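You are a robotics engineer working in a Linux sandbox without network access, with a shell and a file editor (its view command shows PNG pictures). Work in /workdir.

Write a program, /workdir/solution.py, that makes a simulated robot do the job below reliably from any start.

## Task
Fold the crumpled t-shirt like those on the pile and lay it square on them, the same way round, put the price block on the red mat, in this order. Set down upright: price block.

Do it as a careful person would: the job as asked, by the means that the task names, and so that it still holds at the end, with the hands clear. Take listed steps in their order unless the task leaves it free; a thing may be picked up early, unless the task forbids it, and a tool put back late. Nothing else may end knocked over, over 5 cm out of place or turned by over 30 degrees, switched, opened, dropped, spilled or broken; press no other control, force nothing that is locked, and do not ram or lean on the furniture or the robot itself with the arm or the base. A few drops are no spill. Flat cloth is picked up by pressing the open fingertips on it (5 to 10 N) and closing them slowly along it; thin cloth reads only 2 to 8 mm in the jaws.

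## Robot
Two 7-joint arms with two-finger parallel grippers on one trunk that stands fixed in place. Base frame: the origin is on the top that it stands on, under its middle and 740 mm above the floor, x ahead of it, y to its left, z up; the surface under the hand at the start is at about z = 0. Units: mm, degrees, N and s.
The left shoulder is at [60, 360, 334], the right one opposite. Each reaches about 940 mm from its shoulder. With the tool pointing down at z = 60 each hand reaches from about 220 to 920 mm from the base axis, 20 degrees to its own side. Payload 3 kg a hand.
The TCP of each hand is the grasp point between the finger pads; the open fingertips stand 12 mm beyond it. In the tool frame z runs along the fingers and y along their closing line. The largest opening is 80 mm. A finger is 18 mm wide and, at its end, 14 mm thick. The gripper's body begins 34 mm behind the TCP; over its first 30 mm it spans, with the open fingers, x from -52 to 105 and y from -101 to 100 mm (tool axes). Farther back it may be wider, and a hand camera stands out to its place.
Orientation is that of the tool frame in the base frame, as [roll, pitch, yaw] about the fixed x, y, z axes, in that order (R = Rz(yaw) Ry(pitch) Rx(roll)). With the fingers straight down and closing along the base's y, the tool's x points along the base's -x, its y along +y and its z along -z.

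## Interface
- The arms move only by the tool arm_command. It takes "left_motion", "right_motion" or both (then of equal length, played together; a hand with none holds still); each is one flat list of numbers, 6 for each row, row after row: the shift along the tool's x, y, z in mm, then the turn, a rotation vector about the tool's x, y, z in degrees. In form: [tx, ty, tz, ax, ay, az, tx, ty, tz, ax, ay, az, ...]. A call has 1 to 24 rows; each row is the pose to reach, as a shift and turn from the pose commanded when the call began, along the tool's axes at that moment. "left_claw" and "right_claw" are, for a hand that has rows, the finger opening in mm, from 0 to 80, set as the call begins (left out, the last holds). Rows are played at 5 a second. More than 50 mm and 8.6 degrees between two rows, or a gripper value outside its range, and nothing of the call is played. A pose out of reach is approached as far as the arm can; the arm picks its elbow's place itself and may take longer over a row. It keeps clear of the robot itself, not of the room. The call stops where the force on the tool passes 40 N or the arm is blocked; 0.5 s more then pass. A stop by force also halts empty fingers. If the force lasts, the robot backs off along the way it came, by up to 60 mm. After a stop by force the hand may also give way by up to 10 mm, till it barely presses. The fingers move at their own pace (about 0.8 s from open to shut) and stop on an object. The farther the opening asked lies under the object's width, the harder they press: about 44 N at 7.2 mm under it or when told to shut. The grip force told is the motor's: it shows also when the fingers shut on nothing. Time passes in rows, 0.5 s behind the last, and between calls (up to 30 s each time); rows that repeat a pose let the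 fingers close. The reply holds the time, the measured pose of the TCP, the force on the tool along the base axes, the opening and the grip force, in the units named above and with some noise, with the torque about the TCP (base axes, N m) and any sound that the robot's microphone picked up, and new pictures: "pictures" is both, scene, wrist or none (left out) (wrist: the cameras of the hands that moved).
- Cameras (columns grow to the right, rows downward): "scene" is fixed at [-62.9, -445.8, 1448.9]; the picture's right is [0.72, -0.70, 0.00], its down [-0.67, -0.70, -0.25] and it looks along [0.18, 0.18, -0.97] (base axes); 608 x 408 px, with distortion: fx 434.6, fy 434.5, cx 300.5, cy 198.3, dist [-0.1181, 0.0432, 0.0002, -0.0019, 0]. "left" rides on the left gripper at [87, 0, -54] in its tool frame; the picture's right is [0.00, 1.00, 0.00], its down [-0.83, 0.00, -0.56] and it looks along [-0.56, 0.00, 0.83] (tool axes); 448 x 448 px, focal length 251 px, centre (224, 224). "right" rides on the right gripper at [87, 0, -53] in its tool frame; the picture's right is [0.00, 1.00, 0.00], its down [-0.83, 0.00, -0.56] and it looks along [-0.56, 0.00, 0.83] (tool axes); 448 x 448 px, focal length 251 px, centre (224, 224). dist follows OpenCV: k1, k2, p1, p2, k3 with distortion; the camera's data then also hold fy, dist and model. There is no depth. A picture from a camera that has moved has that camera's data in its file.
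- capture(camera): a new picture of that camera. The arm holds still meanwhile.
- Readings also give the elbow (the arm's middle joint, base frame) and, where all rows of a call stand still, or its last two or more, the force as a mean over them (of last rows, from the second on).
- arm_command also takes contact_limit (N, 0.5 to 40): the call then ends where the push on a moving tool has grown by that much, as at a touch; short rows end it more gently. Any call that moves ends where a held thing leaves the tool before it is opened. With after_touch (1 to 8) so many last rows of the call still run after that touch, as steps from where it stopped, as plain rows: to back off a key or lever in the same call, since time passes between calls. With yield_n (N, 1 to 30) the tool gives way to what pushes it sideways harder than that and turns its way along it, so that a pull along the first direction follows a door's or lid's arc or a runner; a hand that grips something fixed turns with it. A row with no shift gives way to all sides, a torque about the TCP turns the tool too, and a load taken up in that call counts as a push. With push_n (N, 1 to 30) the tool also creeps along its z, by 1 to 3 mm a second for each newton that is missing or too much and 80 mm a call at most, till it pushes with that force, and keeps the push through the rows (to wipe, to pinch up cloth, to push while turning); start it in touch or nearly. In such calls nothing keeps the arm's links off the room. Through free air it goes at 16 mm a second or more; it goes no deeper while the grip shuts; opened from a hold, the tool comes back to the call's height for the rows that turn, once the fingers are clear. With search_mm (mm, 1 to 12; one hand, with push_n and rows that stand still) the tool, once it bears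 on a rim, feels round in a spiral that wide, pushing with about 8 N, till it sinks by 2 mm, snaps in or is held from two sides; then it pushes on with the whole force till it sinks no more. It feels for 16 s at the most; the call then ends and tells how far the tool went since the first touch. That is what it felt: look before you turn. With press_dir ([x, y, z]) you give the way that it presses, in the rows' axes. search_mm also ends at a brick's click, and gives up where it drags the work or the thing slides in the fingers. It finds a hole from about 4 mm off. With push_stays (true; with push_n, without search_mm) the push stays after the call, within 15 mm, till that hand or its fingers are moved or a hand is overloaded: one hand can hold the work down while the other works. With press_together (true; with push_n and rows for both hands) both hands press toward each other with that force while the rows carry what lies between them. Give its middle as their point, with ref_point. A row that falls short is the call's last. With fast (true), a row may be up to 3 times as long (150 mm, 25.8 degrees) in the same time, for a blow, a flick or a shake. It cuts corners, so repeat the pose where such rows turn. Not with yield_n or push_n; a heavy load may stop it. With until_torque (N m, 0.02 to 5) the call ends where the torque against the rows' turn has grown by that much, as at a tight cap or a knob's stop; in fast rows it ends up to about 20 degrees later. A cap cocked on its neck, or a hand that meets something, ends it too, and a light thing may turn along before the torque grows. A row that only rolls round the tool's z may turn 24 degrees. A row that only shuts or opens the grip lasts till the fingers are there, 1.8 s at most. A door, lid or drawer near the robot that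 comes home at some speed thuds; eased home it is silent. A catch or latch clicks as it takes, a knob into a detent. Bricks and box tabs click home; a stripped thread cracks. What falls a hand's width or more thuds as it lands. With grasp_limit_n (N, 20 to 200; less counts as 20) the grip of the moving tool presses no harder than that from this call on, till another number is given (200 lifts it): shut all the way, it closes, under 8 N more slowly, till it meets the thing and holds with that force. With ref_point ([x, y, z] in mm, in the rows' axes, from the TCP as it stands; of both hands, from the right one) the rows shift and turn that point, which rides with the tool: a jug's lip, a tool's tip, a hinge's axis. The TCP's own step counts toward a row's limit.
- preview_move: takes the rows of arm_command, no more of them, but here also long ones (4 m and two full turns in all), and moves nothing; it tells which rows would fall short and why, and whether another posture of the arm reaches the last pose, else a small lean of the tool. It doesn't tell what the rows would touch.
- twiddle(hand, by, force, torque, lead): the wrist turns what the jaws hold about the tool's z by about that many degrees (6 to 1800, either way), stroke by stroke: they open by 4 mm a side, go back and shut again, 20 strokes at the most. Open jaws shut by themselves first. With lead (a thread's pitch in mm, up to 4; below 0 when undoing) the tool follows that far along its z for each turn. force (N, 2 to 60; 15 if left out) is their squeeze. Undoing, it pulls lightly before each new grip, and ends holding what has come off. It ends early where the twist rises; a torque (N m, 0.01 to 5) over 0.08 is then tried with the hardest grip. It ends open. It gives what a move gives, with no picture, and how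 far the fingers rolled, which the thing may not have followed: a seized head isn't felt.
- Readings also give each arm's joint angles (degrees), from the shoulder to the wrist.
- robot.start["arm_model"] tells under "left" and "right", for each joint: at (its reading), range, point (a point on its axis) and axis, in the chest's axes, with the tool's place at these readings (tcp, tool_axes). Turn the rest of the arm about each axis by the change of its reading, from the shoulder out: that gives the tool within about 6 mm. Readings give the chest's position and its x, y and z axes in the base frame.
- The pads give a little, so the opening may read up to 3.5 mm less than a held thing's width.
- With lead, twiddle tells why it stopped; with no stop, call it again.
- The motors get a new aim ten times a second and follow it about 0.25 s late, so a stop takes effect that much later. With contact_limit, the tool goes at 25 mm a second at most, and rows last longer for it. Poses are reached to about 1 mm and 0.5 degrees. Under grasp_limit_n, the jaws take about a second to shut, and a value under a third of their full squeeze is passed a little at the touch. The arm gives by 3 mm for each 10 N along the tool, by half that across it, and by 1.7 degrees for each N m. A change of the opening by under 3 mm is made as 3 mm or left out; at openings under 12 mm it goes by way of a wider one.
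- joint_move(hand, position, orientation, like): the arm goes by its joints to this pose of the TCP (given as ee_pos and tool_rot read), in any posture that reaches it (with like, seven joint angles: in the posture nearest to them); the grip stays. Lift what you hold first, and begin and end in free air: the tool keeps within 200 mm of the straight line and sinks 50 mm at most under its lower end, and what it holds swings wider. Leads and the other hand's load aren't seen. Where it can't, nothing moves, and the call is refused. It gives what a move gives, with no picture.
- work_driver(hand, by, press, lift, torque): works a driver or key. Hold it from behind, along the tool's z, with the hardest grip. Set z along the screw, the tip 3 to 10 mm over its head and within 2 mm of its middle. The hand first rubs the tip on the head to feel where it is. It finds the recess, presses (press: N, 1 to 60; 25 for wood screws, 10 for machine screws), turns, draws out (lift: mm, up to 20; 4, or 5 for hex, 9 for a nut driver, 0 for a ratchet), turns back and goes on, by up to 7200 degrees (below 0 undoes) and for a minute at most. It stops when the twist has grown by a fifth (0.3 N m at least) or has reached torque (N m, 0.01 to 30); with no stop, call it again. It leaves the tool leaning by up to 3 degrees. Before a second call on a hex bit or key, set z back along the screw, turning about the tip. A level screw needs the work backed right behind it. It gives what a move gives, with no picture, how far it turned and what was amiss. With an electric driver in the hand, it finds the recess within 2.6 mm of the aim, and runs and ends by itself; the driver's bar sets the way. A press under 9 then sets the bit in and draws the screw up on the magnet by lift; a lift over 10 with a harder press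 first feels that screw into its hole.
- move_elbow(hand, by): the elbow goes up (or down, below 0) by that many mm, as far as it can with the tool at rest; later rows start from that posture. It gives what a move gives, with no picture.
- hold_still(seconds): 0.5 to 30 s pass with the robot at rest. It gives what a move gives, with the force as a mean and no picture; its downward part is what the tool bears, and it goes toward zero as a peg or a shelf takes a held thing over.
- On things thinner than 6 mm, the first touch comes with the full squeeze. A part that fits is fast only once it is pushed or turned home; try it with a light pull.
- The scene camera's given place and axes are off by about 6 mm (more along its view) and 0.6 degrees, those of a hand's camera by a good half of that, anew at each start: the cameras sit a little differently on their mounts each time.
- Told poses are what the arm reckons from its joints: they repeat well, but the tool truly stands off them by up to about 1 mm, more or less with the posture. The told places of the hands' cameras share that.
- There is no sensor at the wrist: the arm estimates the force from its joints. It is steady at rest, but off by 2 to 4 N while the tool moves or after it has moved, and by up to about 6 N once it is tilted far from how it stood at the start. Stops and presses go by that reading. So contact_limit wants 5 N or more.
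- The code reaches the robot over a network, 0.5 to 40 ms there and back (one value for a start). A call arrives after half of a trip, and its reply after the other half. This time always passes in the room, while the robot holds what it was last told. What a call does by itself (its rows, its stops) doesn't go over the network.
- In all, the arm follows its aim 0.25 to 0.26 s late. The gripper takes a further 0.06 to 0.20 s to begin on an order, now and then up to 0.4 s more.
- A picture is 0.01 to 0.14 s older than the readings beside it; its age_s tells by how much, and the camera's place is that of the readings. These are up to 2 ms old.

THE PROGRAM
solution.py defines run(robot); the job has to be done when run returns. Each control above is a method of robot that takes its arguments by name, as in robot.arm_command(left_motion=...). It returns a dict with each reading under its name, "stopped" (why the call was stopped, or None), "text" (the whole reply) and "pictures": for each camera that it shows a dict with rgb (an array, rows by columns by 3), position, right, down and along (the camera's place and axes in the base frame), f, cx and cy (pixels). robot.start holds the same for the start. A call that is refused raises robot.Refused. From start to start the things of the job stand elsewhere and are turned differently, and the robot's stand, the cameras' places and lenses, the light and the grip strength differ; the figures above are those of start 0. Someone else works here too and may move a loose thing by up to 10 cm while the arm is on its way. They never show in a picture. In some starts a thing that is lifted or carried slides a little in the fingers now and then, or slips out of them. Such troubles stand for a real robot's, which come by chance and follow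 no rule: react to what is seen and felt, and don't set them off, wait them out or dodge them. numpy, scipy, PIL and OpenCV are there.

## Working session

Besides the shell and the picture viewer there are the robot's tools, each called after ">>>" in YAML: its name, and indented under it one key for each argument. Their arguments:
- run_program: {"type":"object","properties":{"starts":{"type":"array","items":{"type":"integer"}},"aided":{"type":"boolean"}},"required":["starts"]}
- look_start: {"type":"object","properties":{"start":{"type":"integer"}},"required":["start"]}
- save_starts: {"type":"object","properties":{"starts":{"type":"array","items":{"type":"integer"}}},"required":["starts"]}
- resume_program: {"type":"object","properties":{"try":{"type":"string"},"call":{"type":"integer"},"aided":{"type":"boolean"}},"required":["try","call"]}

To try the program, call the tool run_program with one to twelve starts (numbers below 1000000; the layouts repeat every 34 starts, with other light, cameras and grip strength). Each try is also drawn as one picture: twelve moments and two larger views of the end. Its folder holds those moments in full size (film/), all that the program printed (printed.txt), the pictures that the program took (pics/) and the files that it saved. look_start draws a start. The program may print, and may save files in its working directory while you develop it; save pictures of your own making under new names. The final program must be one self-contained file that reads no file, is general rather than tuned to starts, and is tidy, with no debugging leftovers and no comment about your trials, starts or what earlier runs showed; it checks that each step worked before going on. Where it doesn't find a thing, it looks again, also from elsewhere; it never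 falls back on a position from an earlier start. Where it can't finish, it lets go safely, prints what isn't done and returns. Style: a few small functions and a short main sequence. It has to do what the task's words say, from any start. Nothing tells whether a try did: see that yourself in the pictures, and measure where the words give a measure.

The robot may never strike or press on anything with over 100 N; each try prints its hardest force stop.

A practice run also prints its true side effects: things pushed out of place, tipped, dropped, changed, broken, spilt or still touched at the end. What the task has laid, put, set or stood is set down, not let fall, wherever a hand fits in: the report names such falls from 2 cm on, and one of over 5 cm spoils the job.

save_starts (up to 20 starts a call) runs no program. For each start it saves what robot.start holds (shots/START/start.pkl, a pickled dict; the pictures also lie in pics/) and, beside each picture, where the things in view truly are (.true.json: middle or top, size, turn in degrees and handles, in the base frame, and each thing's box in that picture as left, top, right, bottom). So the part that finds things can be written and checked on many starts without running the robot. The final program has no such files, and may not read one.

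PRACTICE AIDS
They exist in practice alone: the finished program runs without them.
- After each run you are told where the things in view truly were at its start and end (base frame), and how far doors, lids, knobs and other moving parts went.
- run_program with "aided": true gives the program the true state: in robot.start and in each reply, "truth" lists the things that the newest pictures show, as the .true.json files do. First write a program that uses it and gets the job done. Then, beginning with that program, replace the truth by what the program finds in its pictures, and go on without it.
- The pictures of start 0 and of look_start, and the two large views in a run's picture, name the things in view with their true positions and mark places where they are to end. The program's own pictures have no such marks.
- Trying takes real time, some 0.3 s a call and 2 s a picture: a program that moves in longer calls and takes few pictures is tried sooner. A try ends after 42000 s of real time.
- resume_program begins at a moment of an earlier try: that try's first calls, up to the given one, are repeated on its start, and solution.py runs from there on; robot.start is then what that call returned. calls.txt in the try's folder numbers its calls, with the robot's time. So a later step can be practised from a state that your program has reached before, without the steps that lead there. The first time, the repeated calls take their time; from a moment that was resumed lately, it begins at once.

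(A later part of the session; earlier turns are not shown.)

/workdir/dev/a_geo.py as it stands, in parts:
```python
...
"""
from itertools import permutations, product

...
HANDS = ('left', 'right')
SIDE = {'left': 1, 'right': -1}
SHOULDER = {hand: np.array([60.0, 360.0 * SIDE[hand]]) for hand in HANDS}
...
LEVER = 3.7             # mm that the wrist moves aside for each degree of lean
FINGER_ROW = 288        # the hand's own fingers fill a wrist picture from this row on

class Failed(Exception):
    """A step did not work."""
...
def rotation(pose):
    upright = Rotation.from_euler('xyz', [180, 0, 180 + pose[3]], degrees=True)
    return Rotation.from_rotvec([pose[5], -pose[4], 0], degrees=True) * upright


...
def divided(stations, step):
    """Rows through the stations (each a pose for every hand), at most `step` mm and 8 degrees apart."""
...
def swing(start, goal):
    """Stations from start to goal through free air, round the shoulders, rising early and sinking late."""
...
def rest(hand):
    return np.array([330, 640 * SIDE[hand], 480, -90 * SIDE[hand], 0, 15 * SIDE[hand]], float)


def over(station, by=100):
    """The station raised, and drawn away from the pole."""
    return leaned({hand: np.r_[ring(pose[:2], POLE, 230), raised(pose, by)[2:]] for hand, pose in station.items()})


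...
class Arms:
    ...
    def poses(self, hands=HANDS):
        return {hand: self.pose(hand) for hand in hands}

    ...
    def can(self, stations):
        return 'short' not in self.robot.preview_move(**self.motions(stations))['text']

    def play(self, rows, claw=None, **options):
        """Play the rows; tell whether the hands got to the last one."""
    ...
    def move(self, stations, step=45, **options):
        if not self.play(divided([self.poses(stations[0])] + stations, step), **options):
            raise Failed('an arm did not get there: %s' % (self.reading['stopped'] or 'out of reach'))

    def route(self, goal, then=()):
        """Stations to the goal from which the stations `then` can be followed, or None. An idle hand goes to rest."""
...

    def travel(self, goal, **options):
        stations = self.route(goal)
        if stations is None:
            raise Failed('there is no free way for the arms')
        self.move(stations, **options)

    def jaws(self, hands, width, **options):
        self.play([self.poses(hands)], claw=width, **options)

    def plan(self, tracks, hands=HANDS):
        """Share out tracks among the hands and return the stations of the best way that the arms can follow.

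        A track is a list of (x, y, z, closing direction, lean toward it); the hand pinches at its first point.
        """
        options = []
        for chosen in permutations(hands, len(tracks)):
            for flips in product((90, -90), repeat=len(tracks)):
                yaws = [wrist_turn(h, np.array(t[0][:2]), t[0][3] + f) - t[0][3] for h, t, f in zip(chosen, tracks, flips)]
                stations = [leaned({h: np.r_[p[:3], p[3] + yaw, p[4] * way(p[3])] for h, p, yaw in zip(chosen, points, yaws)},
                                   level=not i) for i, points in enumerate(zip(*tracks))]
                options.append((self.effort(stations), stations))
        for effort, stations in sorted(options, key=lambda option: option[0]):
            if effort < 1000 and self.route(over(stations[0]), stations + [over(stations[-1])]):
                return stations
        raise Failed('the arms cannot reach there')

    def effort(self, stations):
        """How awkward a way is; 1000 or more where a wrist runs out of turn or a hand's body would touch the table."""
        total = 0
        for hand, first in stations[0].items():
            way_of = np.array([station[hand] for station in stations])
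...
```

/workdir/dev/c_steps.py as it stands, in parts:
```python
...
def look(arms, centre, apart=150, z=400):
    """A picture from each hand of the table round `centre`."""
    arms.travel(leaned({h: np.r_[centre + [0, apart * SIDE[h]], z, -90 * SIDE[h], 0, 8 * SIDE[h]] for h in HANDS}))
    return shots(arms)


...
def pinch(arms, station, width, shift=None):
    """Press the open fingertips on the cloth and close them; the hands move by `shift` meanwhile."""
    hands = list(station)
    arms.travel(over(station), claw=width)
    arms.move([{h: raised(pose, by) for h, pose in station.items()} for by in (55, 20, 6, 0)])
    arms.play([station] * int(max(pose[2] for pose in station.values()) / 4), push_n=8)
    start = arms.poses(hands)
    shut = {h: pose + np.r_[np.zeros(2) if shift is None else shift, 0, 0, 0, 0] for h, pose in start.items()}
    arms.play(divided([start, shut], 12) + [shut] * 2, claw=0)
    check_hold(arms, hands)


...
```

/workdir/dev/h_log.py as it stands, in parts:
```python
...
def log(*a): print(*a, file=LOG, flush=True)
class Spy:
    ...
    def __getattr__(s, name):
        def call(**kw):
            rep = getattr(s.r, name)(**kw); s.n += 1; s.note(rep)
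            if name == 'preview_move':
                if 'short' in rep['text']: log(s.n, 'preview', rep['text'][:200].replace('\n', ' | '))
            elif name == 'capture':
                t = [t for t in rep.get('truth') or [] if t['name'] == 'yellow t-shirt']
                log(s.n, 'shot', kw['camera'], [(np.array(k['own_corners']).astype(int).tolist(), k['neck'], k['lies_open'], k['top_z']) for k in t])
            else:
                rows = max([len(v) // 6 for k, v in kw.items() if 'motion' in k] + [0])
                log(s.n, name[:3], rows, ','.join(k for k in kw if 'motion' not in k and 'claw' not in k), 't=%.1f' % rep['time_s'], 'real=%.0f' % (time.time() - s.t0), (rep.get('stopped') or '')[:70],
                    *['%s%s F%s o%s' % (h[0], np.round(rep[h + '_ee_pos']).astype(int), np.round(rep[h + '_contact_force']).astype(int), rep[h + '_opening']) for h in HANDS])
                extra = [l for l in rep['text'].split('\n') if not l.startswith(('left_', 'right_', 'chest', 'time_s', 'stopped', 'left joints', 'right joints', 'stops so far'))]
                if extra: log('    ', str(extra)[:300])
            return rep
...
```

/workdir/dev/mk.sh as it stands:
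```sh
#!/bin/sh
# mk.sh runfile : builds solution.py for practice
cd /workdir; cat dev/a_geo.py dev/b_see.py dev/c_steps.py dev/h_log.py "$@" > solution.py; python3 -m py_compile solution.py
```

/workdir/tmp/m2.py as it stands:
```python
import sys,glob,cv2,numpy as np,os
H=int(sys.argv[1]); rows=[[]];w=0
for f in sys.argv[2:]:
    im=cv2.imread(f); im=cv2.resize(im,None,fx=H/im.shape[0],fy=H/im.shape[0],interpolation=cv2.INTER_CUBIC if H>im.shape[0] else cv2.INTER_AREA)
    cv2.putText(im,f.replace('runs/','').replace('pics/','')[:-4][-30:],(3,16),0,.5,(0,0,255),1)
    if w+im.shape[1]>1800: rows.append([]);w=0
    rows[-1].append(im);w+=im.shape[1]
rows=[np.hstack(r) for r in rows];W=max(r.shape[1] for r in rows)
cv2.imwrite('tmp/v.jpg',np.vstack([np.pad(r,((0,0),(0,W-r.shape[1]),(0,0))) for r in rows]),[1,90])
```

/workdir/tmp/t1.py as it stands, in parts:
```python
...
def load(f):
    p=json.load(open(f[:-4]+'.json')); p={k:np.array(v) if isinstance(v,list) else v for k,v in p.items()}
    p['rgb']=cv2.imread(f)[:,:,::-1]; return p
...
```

```bash
cd /workdir; cat runs/018_start14/log.txt | grep -v shot | cut -c1-330 | tail -9; python3 - <<'E'
import pickle,json,numpy as np
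s=pickle.load(open('shots/14/start.pkl','rb'))
print(s.keys()); 
for h in ('left','right'): print(h, s['arm_model'][h], s[h+'_joint angles'])
E
```

```text
9 arm 10  t=124.4 real=15  l[582  70 122] F[-2  0 -1] o44.3 r[584 -71 122] F[ 0  0 -1] o44.0
10 arm 5  t=125.9 real=24  l[581  71  21] F[ 1 -1  0] o44.3 r[583 -72  21] F[-1  1  0] o44.0
11 arm 5 push_n t=127.5 real=46  l[581  70  16] F[-1  1  7] o44.0 r[584 -71  17] F[-1 -2  6] o43.7
12 arm 4  t=128.8 real=66  l[560  69  16] F[ 5 -1  7] o3.5 r[562 -70  17] F[3 2 7] o3.8
13 arm 18  t=133.0 real=122  l[197  66  37] F[2 0 1] o3.5 r[200 -80  38] F[0 0 0] o3.2
14 arm 9  t=140.7 real=257  l[191  68  74] F[ 1  0 -1] o18.4 r[198 -84  95] F[0 1 0] o18.4
     ["left hand out of reach, approached as far as the arm can: row 7 (row 7: the arm would meet the robot's body; short by 22.0 mm and 0.0 degrees)"]
15 preview left hand would fall short: row 1, 2, 3, 4 (row 1: the arm would meet the robot's body; short by 239.0 mm and 5.0 degrees; another posture of the arm reaches the last pose)
16 preview left hand would fall short: row 1, 2, 3, 4, 5, 6 (row 1: the arm would meet the robot's body; short by 342.0 mm and 3.0 degrees; another posture of the arm reaches the last pose)
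dict_keys(['stopped', 'text', 'time_s', 'left_ee_pos', 'left_tool_rot', 'left_contact_force', 'left_torque', 'left_opening', 'left_gripper_force', 'left_joint angles', 'left_elbow', 'right_ee_pos', 'right_tool_rot', 'right_contact_force', 'right_torque', 'right_opening', 'right_gripper_force', 'right_joint angles', 'right_elbow', 'chest position', 'chest axes', 'pictures', 'arm_model'])
left {'at': [37.33, 20.9, 5.86, 89.73, -2.23, 69.46, 43.63], 'range': [[-164.0, 164.0], [-99.0, 99.0], [-164.0, 164.0], [6.0, 174.0], [-164.0, 164.0], [-33.0, 179.0], [-209.0, 119.0]], 'point': [[60.0, 360.0, 0.0], [60.0, 360.0, 0.0], [149.6, 291.6, 295.2], [205.5, 238.4, 266.0], [489.1, -27.1, 208.6], [489.1, -27.1, 208.6], [552.9, -87.8, 101.6]], 'axis': [[0.0, 0.0, -1.0], [0.6064, 0.7951, 0.0], [-0.2837, 0.2164, -0.9342], [0.6791, 0.7332, -0.0364], [-0.6784, 0.6457, 0.3505], [0.6895, 0.7243, 0.0001], [-0.0003, 0.0001, 1.0]], 'slides': [False, False, False, False, False, False, False], 'tcp': [552.9, -87.8, 1.6], 'tool_axes': [[-1.0, -0.0006, -0.0003], [-0.0006, 1.0, -0.0001], [0.0003, -0.0001, -1.0]]} [37.3, 20.9, 5.9, 89.7, -2.2, 69.5, 43.6]
right {'at': [-87.1, -17.97, -1.64, 146.8, -0.65, 51.12, -88.34], 'range': [[-164.0, 164.0], [-99.0, 99.0], [-164.0, 164.0], [6.0, 174.0], [-164.0, 164.0], [-33.0, 179.0], [-209.0, 119.0]], 'point': [[60.0, -360.0, 0.0], [60.0, -360.0, 0.0], [55.1, -262.6, 300.6], [56.7, -341.1, 326.1], [66.4, -691.8, 149.5], [66.4, -691.8, 149.5], [69.1, -779.9, 42.6]], 'axis': [[0.0, 0.0, 1.0], [0.9987, 0.0506, 0.0], [-0.0156, 0.3081, 0.9512], [0.9997, 0.0234, 0.0088], [0.0238, -0.7786, -0.627], [0.9995, 0.0305, 0.0], [0.0, -0.0008, -1.0]], 'slides': [False, False, False, False, False, False, False], 'tcp': [69.1, -779.9, -57.4], 'tool_axes': [[-1.0, -0.0015, 0.0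], [-0.0015, 1.0, -0.0008], [0.0, -0.0008, -1.0]]} [-87.1, -18.0, -1.6, 146.8, -0.7, 51.1, -88.3]
```

```bash
cd /workdir; cat runs/*/log.txt runs/*/printed.txt 2>/dev/null | grep -o "row [0-9]*: [^;)]*\|blocked ([^)]*" | sed 's/row [0-9]*: //' | sort | uniq -c | sort -rn | head; python3 tmp/m2.py 700 runs/018_start14/film/11*; python3 - <<'E'
import cv2,numpy as np
a=cv2.imread('/workdir/runs/018_start14/film.png'); print(a.shape)
cv2.imwrite('/workdir/tmp/v.jpg',a[a.shape[0]*55//100:],[1,88])
E
```

```text
     50 the arm would meet the other arm
     21 the arm would meet the robot's body
     21 joint 4 at its end (1 is at the shoulder
     13 the arm is stretched
      1 the arm w
      1 joint 1, 5, 6 at its end (1 is at the shoulder
      1 joint 1, 4 at its end (1 i
      1 blocked (arm near the robot's body
      1 blocked (arm near the robot l[173  64  81] F[-1 -1 -2] o50.2 r[176 -70  80] F[ 1  0 -1] o50.0
      1 blocked (arm near the other  l[175  65  17] F[ 0 -1  3] o7.8 r[158 -70  17] F[1 1 4] o1.6
(1000, 1280, 3)
```

View /workdir/tmp/v.jpg

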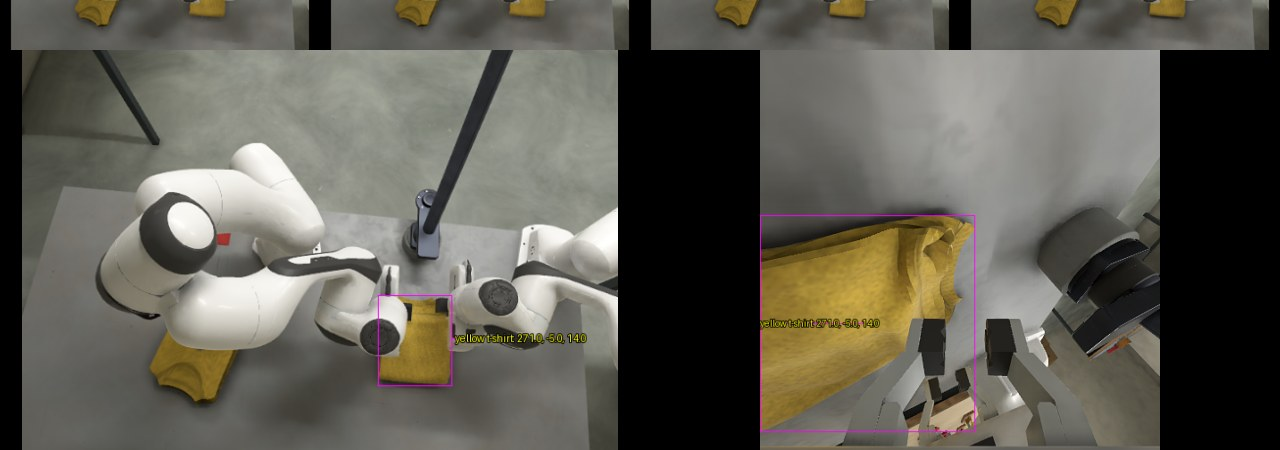

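```bash
cd /workdir; cat > dev/r3.py <<'E'
def run(robot):
    arms = Arms(robot)
    arms.travel({})
    log('rest joints', arms.reading['left_joint angles'], arms.reading['right_joint angles'])
    like = arms.reading['left_joint angles']; home = (arms.reading['left_ee_pos'], arms.reading['left_tool_rot'])
    for z, lean, yaw in [(25, (0, 0), 0), (25, (0, 0), -90), (80, (0, 0), -90), (140, (0, 0), -90), (220, (0, 0), -90), (25, (-30, 0), -90), (100, (-30, 0), -90), (25, (0, -30), 90), (25, (0, 30), -90), (100, (0, 30), -90), (100, (0, -30), 90), (100, (-22, -22), -90), (100, (-22, 22), -90)]:
        lean = np.array(lean, float); line = []
        P = lambda r: {'left': np.r_[SHOULDER['left'] + [r, 0] + LEVER * lean, z + 0.0 + 0.6 * norm(lean), yaw, lean]}
        try: arms.travel(P(440))
        except Failed as e: log(z, lean, yaw, e); continue
        for r in range(400, 230, -20):
            t = arms.reading['time_s']
            ok = arms.play(divided([arms.poses(['left']), P(r)], 45))
            j = arms.reading['left_joint angles']
            line.append('%d:%.1fs j3=%d j4=%d j5=%d' % (r, arms.reading['time_s'] - t, j[2], j[3], j[4]))
            txt = arms.reading['text']
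            if not ok or 'out of reach' in txt:
                line.append(str(arms.reading['stopped']) + txt[txt.find('(row'):][:70] if '(row' in txt else str(arms.reading['stopped'])); break
        log(z, lean, yaw, ' | '.join(line))
        ok = arms.play(divided([arms.poses(['left']), P(440)], 45))
        log('    back', ok, np.round(arms.reading['left_joint angles']))
        try: arms.reading = robot.joint_move(hand='left', position=home[0], orientation=home[1], like=like)
        except robot.Refused as e: log('refused', e)
E
dev/mk.sh dev/r3.py
```

```text
(no output)
```

>>> run_program:
  starts: [14]

```text
start 14: the program ran to its end; ended at 219 s after 169 calls; force stops 0; side effects: none; picture: runs/019_start14/film.png
truly, at the start (base frame, mm): yellow t-shirt middle [204.0, -81.0, 28.0], its own corners (two of the hem, then the upper outer ends) [[138.0, -74.0, 2.0], [182.0, -155.0, 2.0], [217.0, -176.0, 1.0], [146.0, -7.0, 1.0]], the middle of its top edge [305.0, -83.0, 2.0], 20% lying open; price block middle [116.0, -693.0, 17.0], turned 145.0 degrees; red mat top [25.0, -575.0, 3.0], turned -90.0 degrees; folded yellow t-shirt middle [352.0, -546.0, 31.0], turned -106.0 degrees
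truly, at the end (base frame, mm): yellow t-shirt middle [204.0, -81.0, 28.0], its own corners (two of the hem, then the upper outer ends) [[138.0, -74.0, 2.0], [182.0, -155.0, 2.0], [217.0, -176.0, 1.0], [146.0, -7.0, 1.0]], the middle of its top edge [305.0, -83.0, 2.0], 20% lying open; price block middle [116.0, -693.0, 17.0], turned 145.0 degrees; red mat top [25.0, -575.0, 3.0], turned -90.0 degrees
```

```bash
cd /workdir; cat runs/019_start14/log.txt | sed 's/ j3=/ /g; s/ j4=/,/g; s/ j5=/,/g'
```

```text
rest joints [5.3, -45.8, -31.3, 132.6, -36.3, 84.5, -106.4] [-56.0, -38.5, 11.2, 135.3, -3.5, 71.5, -135.9]
25 [0. 0.] 0 400:0.7s -5,153,14 | 380:0.7s -4,156,14 | 360:0.8s -2,159,15 | 340:0.7s 0,163,16 | 320:0.7s 1,166,16 | 300:0.7s 4,169,17 | 280:0.7s 7,172,16 | 260:0.8s 19,174,29 | 240:0.9s 41,173,57
    back True [ 26.  25. -19. 144.  34.  14. -25.]
25 [0. 0.] -90 400:0.7s -11,152,29 | 380:0.7s -10,155,30 | 360:0.7s -7,158,31 | 340:0.7s -4,161,33 | 320:0.7s 1,164,36 | 300:0.7s 7,167,37 | 280:0.7s 14,170,38 | 260:0.7s 22,174,36 | 240:0.7s 41,173,58
    back True [  25.   25.  -19.  144.   32.   14. -114.]
80 [0. 0.] -90 400:0.7s -23,155,13 | 380:0.7s -24,159,11 | 360:0.7s -25,162,9 | 340:0.7s -26,166,5 | 320:0.7s -27,169,0 | 300:0.7s -27,173,-8 | 280:2.8s 78,173,48 | 260:0.9s 85,173,70 | 240:1.1s 94,173,90 | None(row 1: joint 4 at its end (1 is at the shoulder); short by 9.0 mm and
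    back True [ -96.  -60.  104.  141.   80.   59. -140.]
140 [0. 0.] -90 400:0.9s -27,156,-3 | 380:0.7s -27,160,-5 | 360:0.7s -26,163,-10 | 340:0.7s -25,166,-13 | 320:0.8s -27,169,-17 | 300:0.9s -26,173,-21 | 280:0.9s -59,173,-52 | 260:0.7s -63,173,-57 | None(row 1: the arm would meet the robot's body; short by 16.0 mm and 0.0 
    back True [  95.  -23. -100.  146.  -40.   36.  -62.]
220 [0. 0.] -90 400:0.8s -25,154,-10 | 380:0.7s -24,156,-12 | 360:0.7s -23,160,-13 | 340:0.7s -22,164,-15 | 320:0.7s -21,166,-16 | 300:0.7s -21,170,-18 | 280:0.7s -21,173,-18 | 260:0.8s -48,173,-46 | 240:0.8s -62,173,-62
    back True [ 87. -70. -79. 140. -69.  82. -42.]
25 [-30.   0.] -90 400:0.7s -18,154,7 | 380:0.7s -18,157,7 | 360:0.9s -18,161,6 | 340:0.7s -19,164,5 | 320:1.4s -19,168,5 | 300:0.8s -19,171,3 | 280:3.1s -73,168,69 | 260:0.7s -73,168,69 | None(row 1: the arm would meet the robot's body; short by 19.0 mm and 0.0 
    back True [  81.   61.  -71.  142.   60.   76. -134.]
100 [-30.   0.] -90 400:0.8s -20,155,0 | 380:0.7s -20,159,-2 | 360:0.9s -20,162,-2 | 340:0.8s -20,166,-4 | 320:0.8s -22,170,-7 | 300:0.9s -22,173,-8 | 280:2.0s -73,173,-44 | 260:0.7s -75,173,-47 | None(row 1: the arm would meet the robot's body; short by 18.0 mm and 0.0 
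    back True [ 94. -40. -98. 146. -39.  71. -58.]
25 [  0. -30.] 90 400:0.7s 2,145,73 | 380:0.7s 3,149,76 | 360:0.7s 4,151,78 | 340:0.7s 5,154,83 | 320:0.7s 6,157,86 | 300:0.7s 6,160,88 | 280:0.7s 7,162,93 | 260:0.7s 8,165,96 | 240:0.7s 8,167,99
    back True [  8.  22.   2. 140.  68.  31.  37.]
25 [ 0. 30.] -90 400:0.7s -27,147,-65 | 380:1.5s -28,149,-68 | 360:0.7s -30,152,-74 | 340:0.7s -31,155,-77 | 320:0.8s -32,157,-82 | 300:0.7s -33,160,-86 | 280:0.7s -34,162,-91 | 260:0.7s -35,165,-95 | 240:0.7s -36,167,-99
    back True [ 15.  24. -24. 141. -58.  24. -42.]
100 [ 0. 30.] -90 400:0.9s -22,151,-58 | 380:0.7s -22,154,-61 | 360:0.7s -22,157,-63 | 340:0.7s -23,160,-66 | 320:0.7s -23,163,-69 | 300:0.7s -23,167,-71 | 280:0.7s -26,170,-74 | 260:0.7s -27,173,-75 | 240:0.8s -27,173,-75 | None(row 1: joint 4 at its end (1 is at the shoulder); short by 19.0 mm an
    back True [ 13.  10. -22. 145. -53.  34. -51.]
100 [  0. -30.] 90 400:0.7s 1,151,60 | 380:0.7s 2,154,61 | 360:0.7s 2,157,63 | 340:0.8s 3,160,64 | 320:0.6s 3,164,67 | 300:0.8s 4,167,68 | 280:0.7s 4,170,70 | 260:0.9s 16,173,74 | 240:0.7s 26,173,76 | None(row 1: joint 4 at its end (1 is at the shoulder); short by 19.0 mm an
    back True [-12.  10.  21. 144.  53.  34.  51.]
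100 [-22. -22.] -90 400:0.7s -25,155,31 | 380:0.7s -25,158,30 | 360:0.8s -25,162,28 | 340:0.7s -24,165,27 | 320:0.7s -27,169,25 | 300:0.7s -26,173,23 | 280:2.2s 46,173,51 | 260:0.9s 76,173,71 | 240:0.8s 78,173,73 | None(row 1: joint 4 at its end (1 is at the shoulder); short by 21.0 mm an
    back True [ -92.  -55.   95.  142.   69.   91. -136.]
100 [-22.  22.] -90 400:0.7s -19,154,-30 | 380:0.7s -19,158,-32 | 360:0.7s -20,161,-33 | 340:0.9s -19,165,-36 | 320:0.7s -20,168,-37 | 300:0.7s -20,171,-39 | 280:1.1s -50,173,-53 | 260:0.7s -59,173,-58 | None(row 1: the arm would meet the robot's body; short by 14.0 mm and 0.0 
    back True [ 65.  14. -67. 149. -14.  48. -82.]
```

```bash
cd /workdir; python3 - <<'E'
h=open('dev/h_log.py').read()
h=h.replace("""'%s%s F%s o%s' % (h[0], np.round(rep[h + '_ee_pos']).astype(int), np.round(rep[h + '_contact_force']).astype(int), rep[h + '_opening']) for h in HANDS])""",
"""'%s(%d %d %d) F%d o%s j%d,%d,%d' % (h[0], *np.round(rep[h + '_ee_pos']), round(rep[h + '_contact_force'][2]), rep[h + '_opening'], *rep[h + '_joint angles'][2:5]) for h in HANDS])""")
open('dev/h_log.py','w').write(h)
E
cat > dev/r3.py <<'E'
def run(robot):
    robot = Spy(robot); arms = Arms(robot)
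    for ly, lx in ((9, 22), (9, 35), (4, 22), (14, 30)):
        log('---', ly, lx)
        P = lambda x, z, l: {h: np.r_[x, 70 * SIDE[h], z, -90 * SIDE[h], -l, -ly * SIDE[h]] for h in HANDS}
        try:
            arms.travel({}); arms.travel(P(500, 130, 0))
            for p in (P(380, 160, 0), P(290, 130, lx / 2), P(200, 62, lx * .8), P(175, 62, lx), P(200, 110, lx), P(230, 160, lx), P(380, 200, 0)):
                arms.move([p])
        except Failed as e: log(e)
E
dev/mk.sh dev/r3.py
```

```text
(no output)
```

>>> resume_program:
  try: "013_start14"
  call: 86

```text
start 14: the program ran to its end; ended at 189 s after 44 calls; force stops 0; side effects: none; picture: runs/020_start14/film.png
truly, at the start (base frame, mm): yellow t-shirt middle [204.0, -81.0, 28.0], its own corners (two of the hem, then the upper outer ends) [[138.0, -74.0, 2.0], [182.0, -155.0, 2.0], [217.0, -176.0, 1.0], [146.0, -7.0, 1.0]], the middle of its top edge [305.0, -83.0, 2.0], 20% lying open; price block middle [116.0, -693.0, 17.0], turned 145.0 degrees; red mat top [25.0, -575.0, 3.0], turned -90.0 degrees; folded yellow t-shirt middle [352.0, -546.0, 31.0], turned -106.0 degrees
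truly, at the end (base frame, mm): yellow t-shirt middle [353.0, -2.0, 8.0], its own corners (two of the hem, then the upper outer ends) [[571.0, 31.0, 12.0], [563.0, -30.0, 18.0], [270.0, -37.0, 13.0], [271.0, 20.0, 17.0]], the middle of its top edge [158.0, -13.0, 2.0], 50% lying open; price block middle [116.0, -693.0, 17.0], turned 145.0 degrees
```

```bash
cd /workdir; cat runs/020_start14/log.txt | cut -c1-210
```

```text
--- 9 22
2 arm 13  t=122.8 real=6  l(331 640 480) F-2 o30.2 j-40,126,-67 r(330 -640 481) F-1 o30.0 j139,127,-66
4 arm 19  t=127.3 real=12  l(501 72 127) F0 o30.2 j-96,128,-82 r(500 -71 129) F-1 o30.0 j82,128,-78
5 arm 3  t=128.4 real=14  l(380 70 160) F0 o30.2 j-88,147,-81 r(380 -70 159) F0 o30.0 j90,147,-78
6 arm 3  t=129.5 real=15  l(290 70 130) F0 o30.2 j-93,154,-77 r(290 -70 130) F0 o30.0 j86,154,-74
7 arm 3  t=130.8 real=18  l(200 71 63) F0 o30.2 j-108,159,-88 r(201 -70 62) F0 o30.0 j71,159,-86
8 arm 1  t=131.5 real=19  l(175 70 62) F-1 o30.2 j-110,160,-86 r(176 -69 63) F-1 o30.0 j69,160,-84
9 arm 2  t=132.5 real=21  l(200 70 110) F-2 o30.2 j-100,160,-75 r(200 -70 110) F0 o30.0 j80,160,-73
10 arm 2  t=133.6 real=22  l(230 70 160) F-2 o30.2 j-90,157,-66 r(229 -70 160) F0 o30.0 j90,158,-63
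11 arm 4  t=135.1 real=25  l(380 70 199) F-1 o30.2 j-82,146,-75 r(381 -70 201) F0 o30.0 j97,146,-73
--- 9 35
13 arm 18  t=140.0 real=32  l(331 639 482) F-2 o30.2 j-39,126,-68 r(330 -639 480) F-1 o30.0 j139,127,-66
15 arm 19  t=145.1 real=39  l(500 71 129) F-1 o30.2 j-95,128,-83 r(501 -71 129) F-1 o30.0 j83,128,-80
16 arm 3  t=146.2 real=41  l(380 70 160) F0 o30.2 j-88,147,-82 r(380 -70 160) F-1 o30.0 j90,147,-80
17 arm 3  t=147.3 real=43  l(289 70 130) F0 o30.2 j-94,151,-72 r(289 -70 131) F-1 o30.0 j85,151,-69
18 arm 3  t=148.4 real=44  l(200 70 62) F1 o30.2 j-110,156,-77 r(199 -70 63) F0 o30.0 j69,156,-76
19 arm 1  t=149.1 real=45  l(176 70 62) F0 o30.2 j-112,156,-72 r(176 -70 62) F0 o30.0 j67,156,-72
20 arm 2  t=150.2 real=47  l(200 71 110) F-1 o30.2 j-102,155,-63 r(200 -70 111) F-1 o30.0 j77,155,-62
21 arm 2  t=151.3 real=48  l(230 70 160) F-2 o30.2 j-93,152,-54 r(231 -70 160) F-1 o30.0 j86,152,-54
22 arm 5  t=152.9 real=51  l(380 70 199) F0 o30.2 j-82,146,-73 r(380 -69 201) F0 o30.0 j97,146,-73
--- 4 22
24 arm 18  t=157.3 real=59  l(331 640 481) F-1 o30.2 j-39,126,-68 r(328 -640 482) F-2 o30.0 j139,127,-66
26 arm 19  t=162.4 real=66  l(500 70 129) F0 o30.2 j-95,127,-80 r(501 -71 129) F-1 o30.0 j82,127,-77
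27 arm 3  t=163.5 real=68  l(380 70 160) F-1 o30.2 j-88,145,-79 r(380 -70 160) F-1 o30.0 j91,145,-75
28 arm 3  t=165.4 real=70  l(290 69 130) F0 o30.2 j-92,151,-74 r(290 -70 129) F-1 o30.0 j87,152,-71
29 arm 3  t=166.5 real=72  l(199 71 62) F-1 o30.2 j-106,157,-84 r(200 -69 62) F0 o30.0 j73,157,-80
30 arm 1  t=167.2 real=73  l(176 69 62) F0 o30.2 j-108,158,-82 r(176 -70 62) F0 o30.0 j71,158,-79
31 arm 2  t=168.1 real=74  l(200 70 110) F-1 o30.2 j-98,158,-72 r(199 -70 111) F-2 o30.0 j82,158,-69
32 arm 2  t=169.2 real=76  l(230 71 160) F-2 o30.2 j-88,155,-63 r(230 -70 160) F-1 o30.0 j91,155,-59
33 arm 4  t=171.2 real=79  l(380 70 200) F0 o30.2 j-81,144,-74 r(380 -71 200) F0 o30.0 j98,145,-70
--- 14 30
35 arm 18  t=175.4 real=85  l(330 639 481) F-1 o30.2 j-39,126,-67 r(327 -639 482) F-1 o30.0 j139,127,-65
37 arm 19  t=180.5 real=94  l(505 72 128) F0 o30.2 j-95,129,-84 r(504 -71 129) F-1 o30.0 j82,129,-80
38 arm 3  t=181.6 real=95  l(379 70 160) F0 o30.2 j-90,149,-85 r(380 -70 160) F-1 o30.0 j89,149,-81
39 arm 3  t=182.7 real=97  l(290 70 131) F-1 o30.2 j-95,154,-75 r(289 -70 131) F0 o30.0 j84,154,-73
40 arm 3  t=183.8 real=98  l(200 70 62) F0 o30.2 j-112,159,-85 r(200 -71 62) F-1 o30.0 j68,158,-83
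41 arm 1  t=184.5 real=100  l(176 70 62) F-1 o30.2 j-113,159,-80 r(175 -70 62) F-1 o30.0 j65,159,-80
42 arm 2  t=185.6 real=102  l(200 70 109) F-1 o30.2 j-104,159,-70 r(201 -70 110) F0 o30.0 j76,159,-69
43 arm 2  t=187.2 real=104  l(231 69 159) F-1 o30.2 j-93,157,-59 r(230 -70 160) F0 o30.0 j86,157,-60
44 arm 5  t=188.9 real=107  l(380 70 200) F-2 o30.2 j-84,148,-74 r(380 -70 200) F-1 o30.0 j96,148,-76
```

```bash
cd /workdir; cat > dev/r3.py <<'E'
def run(robot):
    robot = Spy(robot); arms = Arms(robot)
    J = lambda: log('   J', *[(np.round(arms.reading[h + '_joint angles']).astype(int).tolist(), np.round(arms.reading[h + '_elbow']).astype(int).tolist()) for h in HANDS])
    for mode in (0, 1):
        log('---', mode); ly, lx = 9, 22
        P = lambda x, z, l: {h: np.r_[x, 70 * SIDE[h], z, -90 * SIDE[h], -l, -ly * SIDE[h]] for h in HANDS}
        try:
            J()
            if mode: arms.travel({})
            for h in HANDS:
                if mode: arms.reading = robot.joint_move(hand=h, position=arms.reading[h + '_ee_pos'], orientation=arms.reading[h + '_tool_rot'], like=[-46, -38, 0, 135, 0, 70, -135])
                else: arms.reading = robot.move_elbow(hand=h, by=300)
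            J()
            look(arms, np.array([395., 0])); J()
            arms.travel(P(540, 130, 0))
            for p in (P(380, 160, 0), P(200, 62, lx * .8), P(175, 62, lx), P(200, 110, lx), P(230, 160, lx)):
                arms.move([p])
            J(); look(arms, np.array([395., 0])); J()
        except (Failed, robot.Refused) as e: log(e)
E
dev/mk.sh dev/r3.py
```

```text
(no output)
```

>>> resume_program:
  try: "013_start14"
  call: 86

```text
start 14: the program ran to its end; ended at 168 s after 36 calls; force stops 0; side effects: none; picture: runs/021_start14/film.png
truly, at the start (base frame, mm): yellow t-shirt middle [204.0, -81.0, 28.0], its own corners (two of the hem, then the upper outer ends) [[138.0, -74.0, 2.0], [182.0, -155.0, 2.0], [217.0, -176.0, 1.0], [146.0, -7.0, 1.0]], the middle of its top edge [305.0, -83.0, 2.0], 20% lying open; price block middle [116.0, -693.0, 17.0], turned 145.0 degrees; red mat top [25.0, -575.0, 3.0], turned -90.0 degrees; folded yellow t-shirt middle [352.0, -546.0, 31.0], turned -106.0 degrees
truly, at the end (base frame, mm): yellow t-shirt middle [353.0, -2.0, 8.0], its own corners (two of the hem, then the upper outer ends) [[571.0, 31.0, 12.0], [563.0, -30.0, 18.0], [270.0, -37.0, 13.0], [271.0, 20.0, 17.0]], the middle of its top edge [158.0, -13.0, 2.0], 50% lying open; price block middle [116.0, -693.0, 17.0], turned 145.0 degrees
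```

```bash
cd /workdir; grep -v shot runs/021_start14/log.txt | cut -c1-210
```

```text
--- 0
   J ([106, -51, -52, 131, -41, 95, -20], [184, 548, 571]) ([-68, 57, 126, 130, -45, 99, -16], [211, -558, 546])
1 mov 0 hand,by t=121.3 real=3  l(395 150 400) F-1 o30.2 j-25,133,-18 r(396 -151 400) F0 o30.0 j126,130,-44
     ['left hand out of reach, approached as far as the arm can: row 1']
2 mov 0 hand,by t=123.0 real=5  l(396 150 400) F-1 o30.2 j-25,133,-18 r(396 -150 399) F-1 o30.0 j151,133,-19
     ['right hand out of reach, approached as far as the arm can: row 1']
   J ([66, -29, -26, 134, -18, 80, -42], [55, 457, 646]) ([-112, 30, 152, 134, -20, 80, -41], [61, -463, 644])
4 arm 4  t=124.4 real=7  l(396 150 400) F-1 o30.2 j-25,133,-18 r(395 -151 400) F-1 o30.0 j147,133,-22
   J ([66, -30, -26, 134, -18, 80, -42], [55, 457, 646]) ([-105, 32, 147, 134, -22, 81, -39], [74, -477, 638])
8 arm 9  t=128.2 real=14  l(541 71 130) F-1 o30.2 j29,128,-5 r(540 -70 130) F-2 o30.0 j134,125,45
9 arm 4  t=129.8 real=17  l(380 70 161) F-1 o30.2 j43,153,22 r(380 -70 160) F0 o30.0 j119,154,4
10 arm 5  t=132.4 real=20  l(199 70 62) F-1 o30.2 j68,166,27 r(200 -70 62) F0 o30.0 j130,161,68
11 arm 1  t=133.2 real=21  l(175 70 62) F-1 o30.2 j72,167,29 r(176 -69 62) F-1 o30.0 j131,161,68
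12 arm 2  t=134.1 real=22  l(200 69 110) F-1 o30.2 j108,166,21 r(200 -71 110) F-1 o30.0 j125,165,34
13 arm 2  t=135.1 real=24  l(230 71 160) F-1 o30.2 j122,163,6 r(231 -70 160) F0 o30.0 j133,163,15
   J ([-76, 23, 123, 164, 6, 37, -46], [146, 422, 643]) ([-85, 18, 133, 163, 15, 38, -52], [124, -400, 652])
15 arm 9  t=137.6 real=27  l(395 150 400) F-1 o30.2 j143,133,-24 r(395 -150 401) F-1 o30.0 j143,133,-24
   J ([-101, 34, 144, 133, -25, 82, -36], [86, 488, 634]) ([-100, 34, 144, 133, -25, 82, -36], [86, -488, 633])
--- 1
   J ([-101, 34, 144, 133, -25, 82, -36], [86, 488, 634]) ([-100, 34, 144, 133, -25, 82, -36], [86, -488, 633])
19 arm 13  t=141.5 real=33  l(331 639 480) F0 o30.2 j137,128,-59 r(332 -639 479) F0 o30.0 j137,128,-59
20 joi 0 hand,position,orientation,like t=146.3 real=40  l(332 639 480) F-1 o30.2 j3,135,-9 r(332 -639 479) F-1 o30.0 j137,128,-59
21 joi 0 hand,position,orientation,like t=152.3 real=48  l(332 639 480) F0 o30.2 j3,135,-9 r(332 -639 478) F0 o30.0 j3,135,-9
   J ([-45, -37, 3, 135, -9, 72, -130], [-25, 267, 635]) ([-45, -38, 4, 135, -10, 72, -130], [-26, -266, 635])
23 arm 13  t=156.2 real=53  l(393 151 399) F-1 o30.2 j46,134,22 r(394 -151 402) F0 o30.0 j46,133,21
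   J ([-24, -42, 47, 134, 22, 81, -80], [-73, 236, 605]) ([-23, -42, 46, 134, 22, 81, -80], [-73, -237, 606])
27 arm 10  t=159.5 real=58  l(539 70 131) F-1 o30.2 j50,127,-27 r(538 -69 130) F-1 o30.0 j49,127,-26
28 arm 4  t=161.8 real=61  l(380 70 159) F0 o30.2 j99,153,-13 r(381 -70 160) F-1 o30.0 j99,153,-13
29 arm 5  t=163.3 real=62  l(200 70 62) F0 o30.2 j68,167,-5 r(200 -71 61) F-1 o30.0 j67,167,-5
30 arm 1  t=164.1 real=63  l(175 70 62) F-1 o30.2 j70,168,-4 r(175 -70 62) F0 o30.0 j70,168,-5
31 arm 2  t=165.0 real=65  l(201 70 110) F-1 o30.2 j95,166,-6 r(201 -71 110) F-1 o30.0 j96,167,-4
32 arm 2  t=165.9 real=66  l(230 70 160) F-2 o30.2 j109,163,-10 r(230 -69 159) F0 o30.0 j110,163,-9
   J ([-67, 30, 110, 163, -10, 37, -34], [184, 455, 621]) ([-67, 30, 110, 163, -10, 37, -34], [183, -453, 622])
34 arm 9  t=168.4 real=69  l(395 149 401) F-2 o30.2 j136,132,-30 r(396 -148 400) F-2 o30.0 j136,132,-30
   J ([-90, 39, 136, 132, -30, 86, -30], [117, 511, 618]) ([-90, 39, 136, 132, -30, 86, -31], [119, -511, 618])
```

```bash
cd /workdir; python3 - <<'E'
a=open('dev/a_geo.py').read()
i=a.index("    def travel(self"); j=a.index("    def jaws")
a=a[:i]+'''    def travel(self, goal, **options):
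        for _ in range(3):
            stations = self.route(goal)
            if stations and self.play(divided([self.poses()] + stations, 45), **options):
                return
            self.untangle()
        raise Failed('there is no free way for the arms')

    def lift_elbows(self, hands=HANDS):
        for hand in hands:
            with suppress(self.robot.Refused):
                self.reading = self.robot.move_elbow(hand=hand, by=300)

    def untangle(self):
        """Take the arms to rest one by one and bring them into their usual posture."""
        for hand in HANDS * 2:
            self.lift_elbows([hand])
            now = self.poses([hand])
            for stations in (swing(now, {hand: rest(hand)}), [over(now)]):
                if self.can(stations):
                    self.play(divided([now] + stations, 45))
                    break
        for hand, pose in self.poses().items():
            if pose[2] > 250 and pose[0] < 420:
                with suppress(self.robot.Refused):
                    self.reading = self.robot.joint_move(
                        hand=hand, position=rest(hand)[:3].tolist(), like=POSTURE,
                        orientation=rotation(rest(hand)).as_euler('xyz', degrees=True).tolist())

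'''+a[j:]
a=a.replace("from itertools","from contextlib import suppress\nfrom itertools")
a=a.replace("FINGER_ROW = 288 ","POSTURE = [-46, -38, 0, 135, 0, 70, -135]   # joint angles of an arm at rest\nFINGER_ROW = 288 ")
a=a.replace('''        for effort, stations in sorted(options, key=lambda option: option[0]):
            if effort < 1000 and self.route(over(stations[0]), stations + [over(stations[-1])]):
                return stations
''','''        for _ in range(2):
            for effort, stations in sorted(options, key=lambda option: option[0]):
                if effort < 1000 and self.route(over(stations[0]), stations + [over(stations[-1])]):
                    return stations
            self.untangle()
''')
open('dev/a_geo.py','w').write(a)
c=open('dev/c_steps.py').read()
c=c.replace('''8 * SIDE[h]] for h in HANDS}))
''','''8 * SIDE[h]] for h in HANDS}))
    arms.lift_elbows()
''')
c=c.replace('''    arms.travel(over(station), claw=width)
''','''    arms.travel(over(station), claw=width)
    arms.lift_elbows(hands)
''')
open('dev/c_steps.py','w').write(c)
E
dev/mk.sh dev/r2.py
```

```text
(no output)
```

>>> resume_program:
  try: "013_start14"
  call: 86
  aided: true

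```text
start 14: the program ran to its end; ended at 192 s after 56 calls; force stops 0; side effects: none; picture: runs/022_start14/film.png
truly, at the start (base frame, mm): yellow t-shirt middle [204.0, -81.0, 28.0], its own corners (two of the hem, then the upper outer ends) [[138.0, -74.0, 2.0], [182.0, -155.0, 2.0], [217.0, -176.0, 1.0], [146.0, -7.0, 1.0]], the middle of its top edge [305.0, -83.0, 2.0], 20% lying open; price block middle [116.0, -693.0, 17.0], turned 145.0 degrees; red mat top [25.0, -575.0, 3.0], turned -90.0 degrees; folded yellow t-shirt middle [352.0, -546.0, 31.0], turned -106.0 degrees
truly, at the end (base frame, mm): yellow t-shirt middle [348.0, -520.0, 52.0], its own corners (two of the hem, then the upper outer ends) [[432.0, -472.0, 22.0], [419.0, -595.0, 49.0], [329.0, -566.0, 64.0], [386.0, -398.0, 1.0]], the middle of its top edge [435.0, -555.0, 50.0], 29% lying open; price block middle [116.0, -693.0, 17.0], turned 145.0 degrees; red mat top [25.0, -575.0, 3.0], turned -90.0 degrees; folded yellow t-shirt middle [352.0, -546.0, 31.0], turned -106.0 degrees; folded yellow t-shirt middle [362.0, -545.0, 10.0], turned -109.0 degrees
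```

```bash
cd /workdir; grep -v shot runs/022_start14/log.txt | grep -v '^    ' | cut -c1-170;  python3 tmp/m2.py 360 $(ls runs/022_start14/pics/*.png | tail -n +4)
```

```text
2 arm 4  t=121.0 real=2  l(394 150 399) F-1 o30.2 j-52,131,-40 r(395 -150 400) F-1 o30.0 j126,130,-44
3 mov 0 hand,by t=122.7 real=4  l(395 150 400) F-1 o30.2 j-25,134,-18 r(395 -150 400) F-1 o30.0 j126,130,-44
4 mov 0 hand,by t=124.4 real=6  l(395 150 400) F-2 o30.2 j-25,133,-18 r(395 -149 399) F-1 o30.0 j152,133,-19
strip [584.   0.] 181.0 181 0.968 24 385 72 [561. -72.] [200. -78.]
strip [584.   0.] 181.0 181 0.968 24 385 -70 [559.  70.] [197.  64.]
7 preview left hand would fall short: row 3, 4, 5, 6, 7, 8, 9, 10, 11, 12, 13, 14 (row 3: joint 1 at its end (1 is at the shoulder); short by 24.0 mm and 11.0 degrees; an
8 preview left hand would fall short: row 6 (row 6: the arm would meet the other arm; short by 147.0 mm and 11.0 degrees; another posture of the arm reaches the last pose
11 arm 10  t=129.3 real=21  l(582 70 121) F1 o44.3 j27,116,-9 r(584 -72 121) F-1 o44.0 j140,114,46
12 mov 0 hand,by t=130.6 real=23  l(582 70 121) F0 o44.3 j27,116,-9 r(584 -72 122) F-1 o44.0 j161,116,32
13 mov 0 hand,by t=131.4 real=24  l(582 70 121) F1 o44.3 j27,116,-9 r(584 -72 121) F-1 o44.0 j161,116,32
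14 arm 5  t=133.0 real=33  l(581 71 22) F0 o44.3 j22,113,-16 r(584 -71 22) F-1 o44.0 j151,111,53
15 arm 5 push_n t=134.5 real=47  l(580 70 16) F7 o44.0 j22,113,-16 r(583 -71 16) F6 o43.5 j152,111,54
16 arm 4  t=135.8 real=61  l(560 70 16) F5 o3.5 j22,117,-16 r(562 -70 16) F7 o3.8 j149,115,58
17 arm 18  t=140.4 real=112  l(196 63 39) F1 o3.5 j36,166,19 r(199 -80 41) F-1 o3.2 j59,166,28
18 arm 9  t=148.4 real=200  l(217 77 143) F0 o18.4 j33,167,30 r(211 -91 144) F-1 o18.4 j123,168,13
20 arm 19  t=153.5 real=207  l(331 640 480) F0 o18.4 j-22,133,-28 r(319 -17 330) F-1 o18.4 j140,129,-2
23 arm 4  t=155.7 real=210  l(328 641 480) F-1 o18.4 j-22,133,-28 r(280 52 330) F-2 o18.4 j141,123,4
packet [258.  -3.] 179.1 218x172 top 30
27 arm 24  t=161.5 real=221  l(520 170 149) F0 o60.2 j-4,128,20 r(256 -84 123) F-1 o59.7 j104,166,-41
28 mov 0 hand,by t=162.7 real=223  l(520 171 149) F0 o60.2 j-4,128,20 r(257 -84 123) F0 o59.7 j123,167,-20
29 arm 5  t=165.0 real=236  l(520 171 148) F0 o60.2 j-4,128,20 r(256 -82 22) F1 o59.9 j19,166,3
30 arm 5 push_n t=166.5 real=260  l(520 171 148) F0 o60.2 j-4,128,20 r(257 -83 18) F8 o59.9 j16,165,5
31 arm 5  t=168.0 real=285  l(520 171 148) F0 o60.2 j-4,128,20 r(258 -52 20) F10 o7.3 j15,162,7
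32 arm 5  t=169.7 real=311  l(520 171 148) F0 o60.2 j-4,128,20 r(258 17 154) F-1 o7.0 j83,165,-14
35 arm 3  t=171.0 real=333  l(520 171 148) F0 o60.2 j-4,128,20 r(259 26 250) F-2 o7.0 j121,165,-24
38 arm 13  t=174.2 real=376  l(520 171 148) F0 o60.2 j-4,128,20 r(412 -178 248) F-1 o6.8 j139,156,-29
41 arm 21  t=179.0 real=443  l(520 171 148) F0 o60.2 j-4,128,20 r(363 -510 193) F0 o6.5 j105,159,-9
43 arm 2  t=180.0 real=456  l(520 171 148) F0 o60.2 j-4,128,20 r(354 -536 158) F-1 o6.5 j94,157,-10
45 arm 4  t=181.3 real=477  l(520 171 148) F0 o60.2 j-4,128,20 r(336 -605 70) F0 o6.8 j64,147,-16
47 arm 8  t=183.9 real=505  l(520 171 148) F0 o60.2 j-4,128,20 r(327 -632 170) F-2 o29.7 j87,145,-8
49 arm 8  t=186.1 real=507  l(520 170 150) F-1 o60.2 j-4,128,20 r(348 -599 330) F0 o29.7 j121,136,-28
52 arm 4  t=187.4 real=510  l(520 170 150) F-1 o60.2 j-4,128,21 r(405 -541 330) F-1 o29.7 j119,134,-24
55 arm 20  t=192.0 real=515  l(520 170 150) F-1 o60.2 j-4,128,21 r(279 -796 169) F-1 o29.7 j90,121,-60
```

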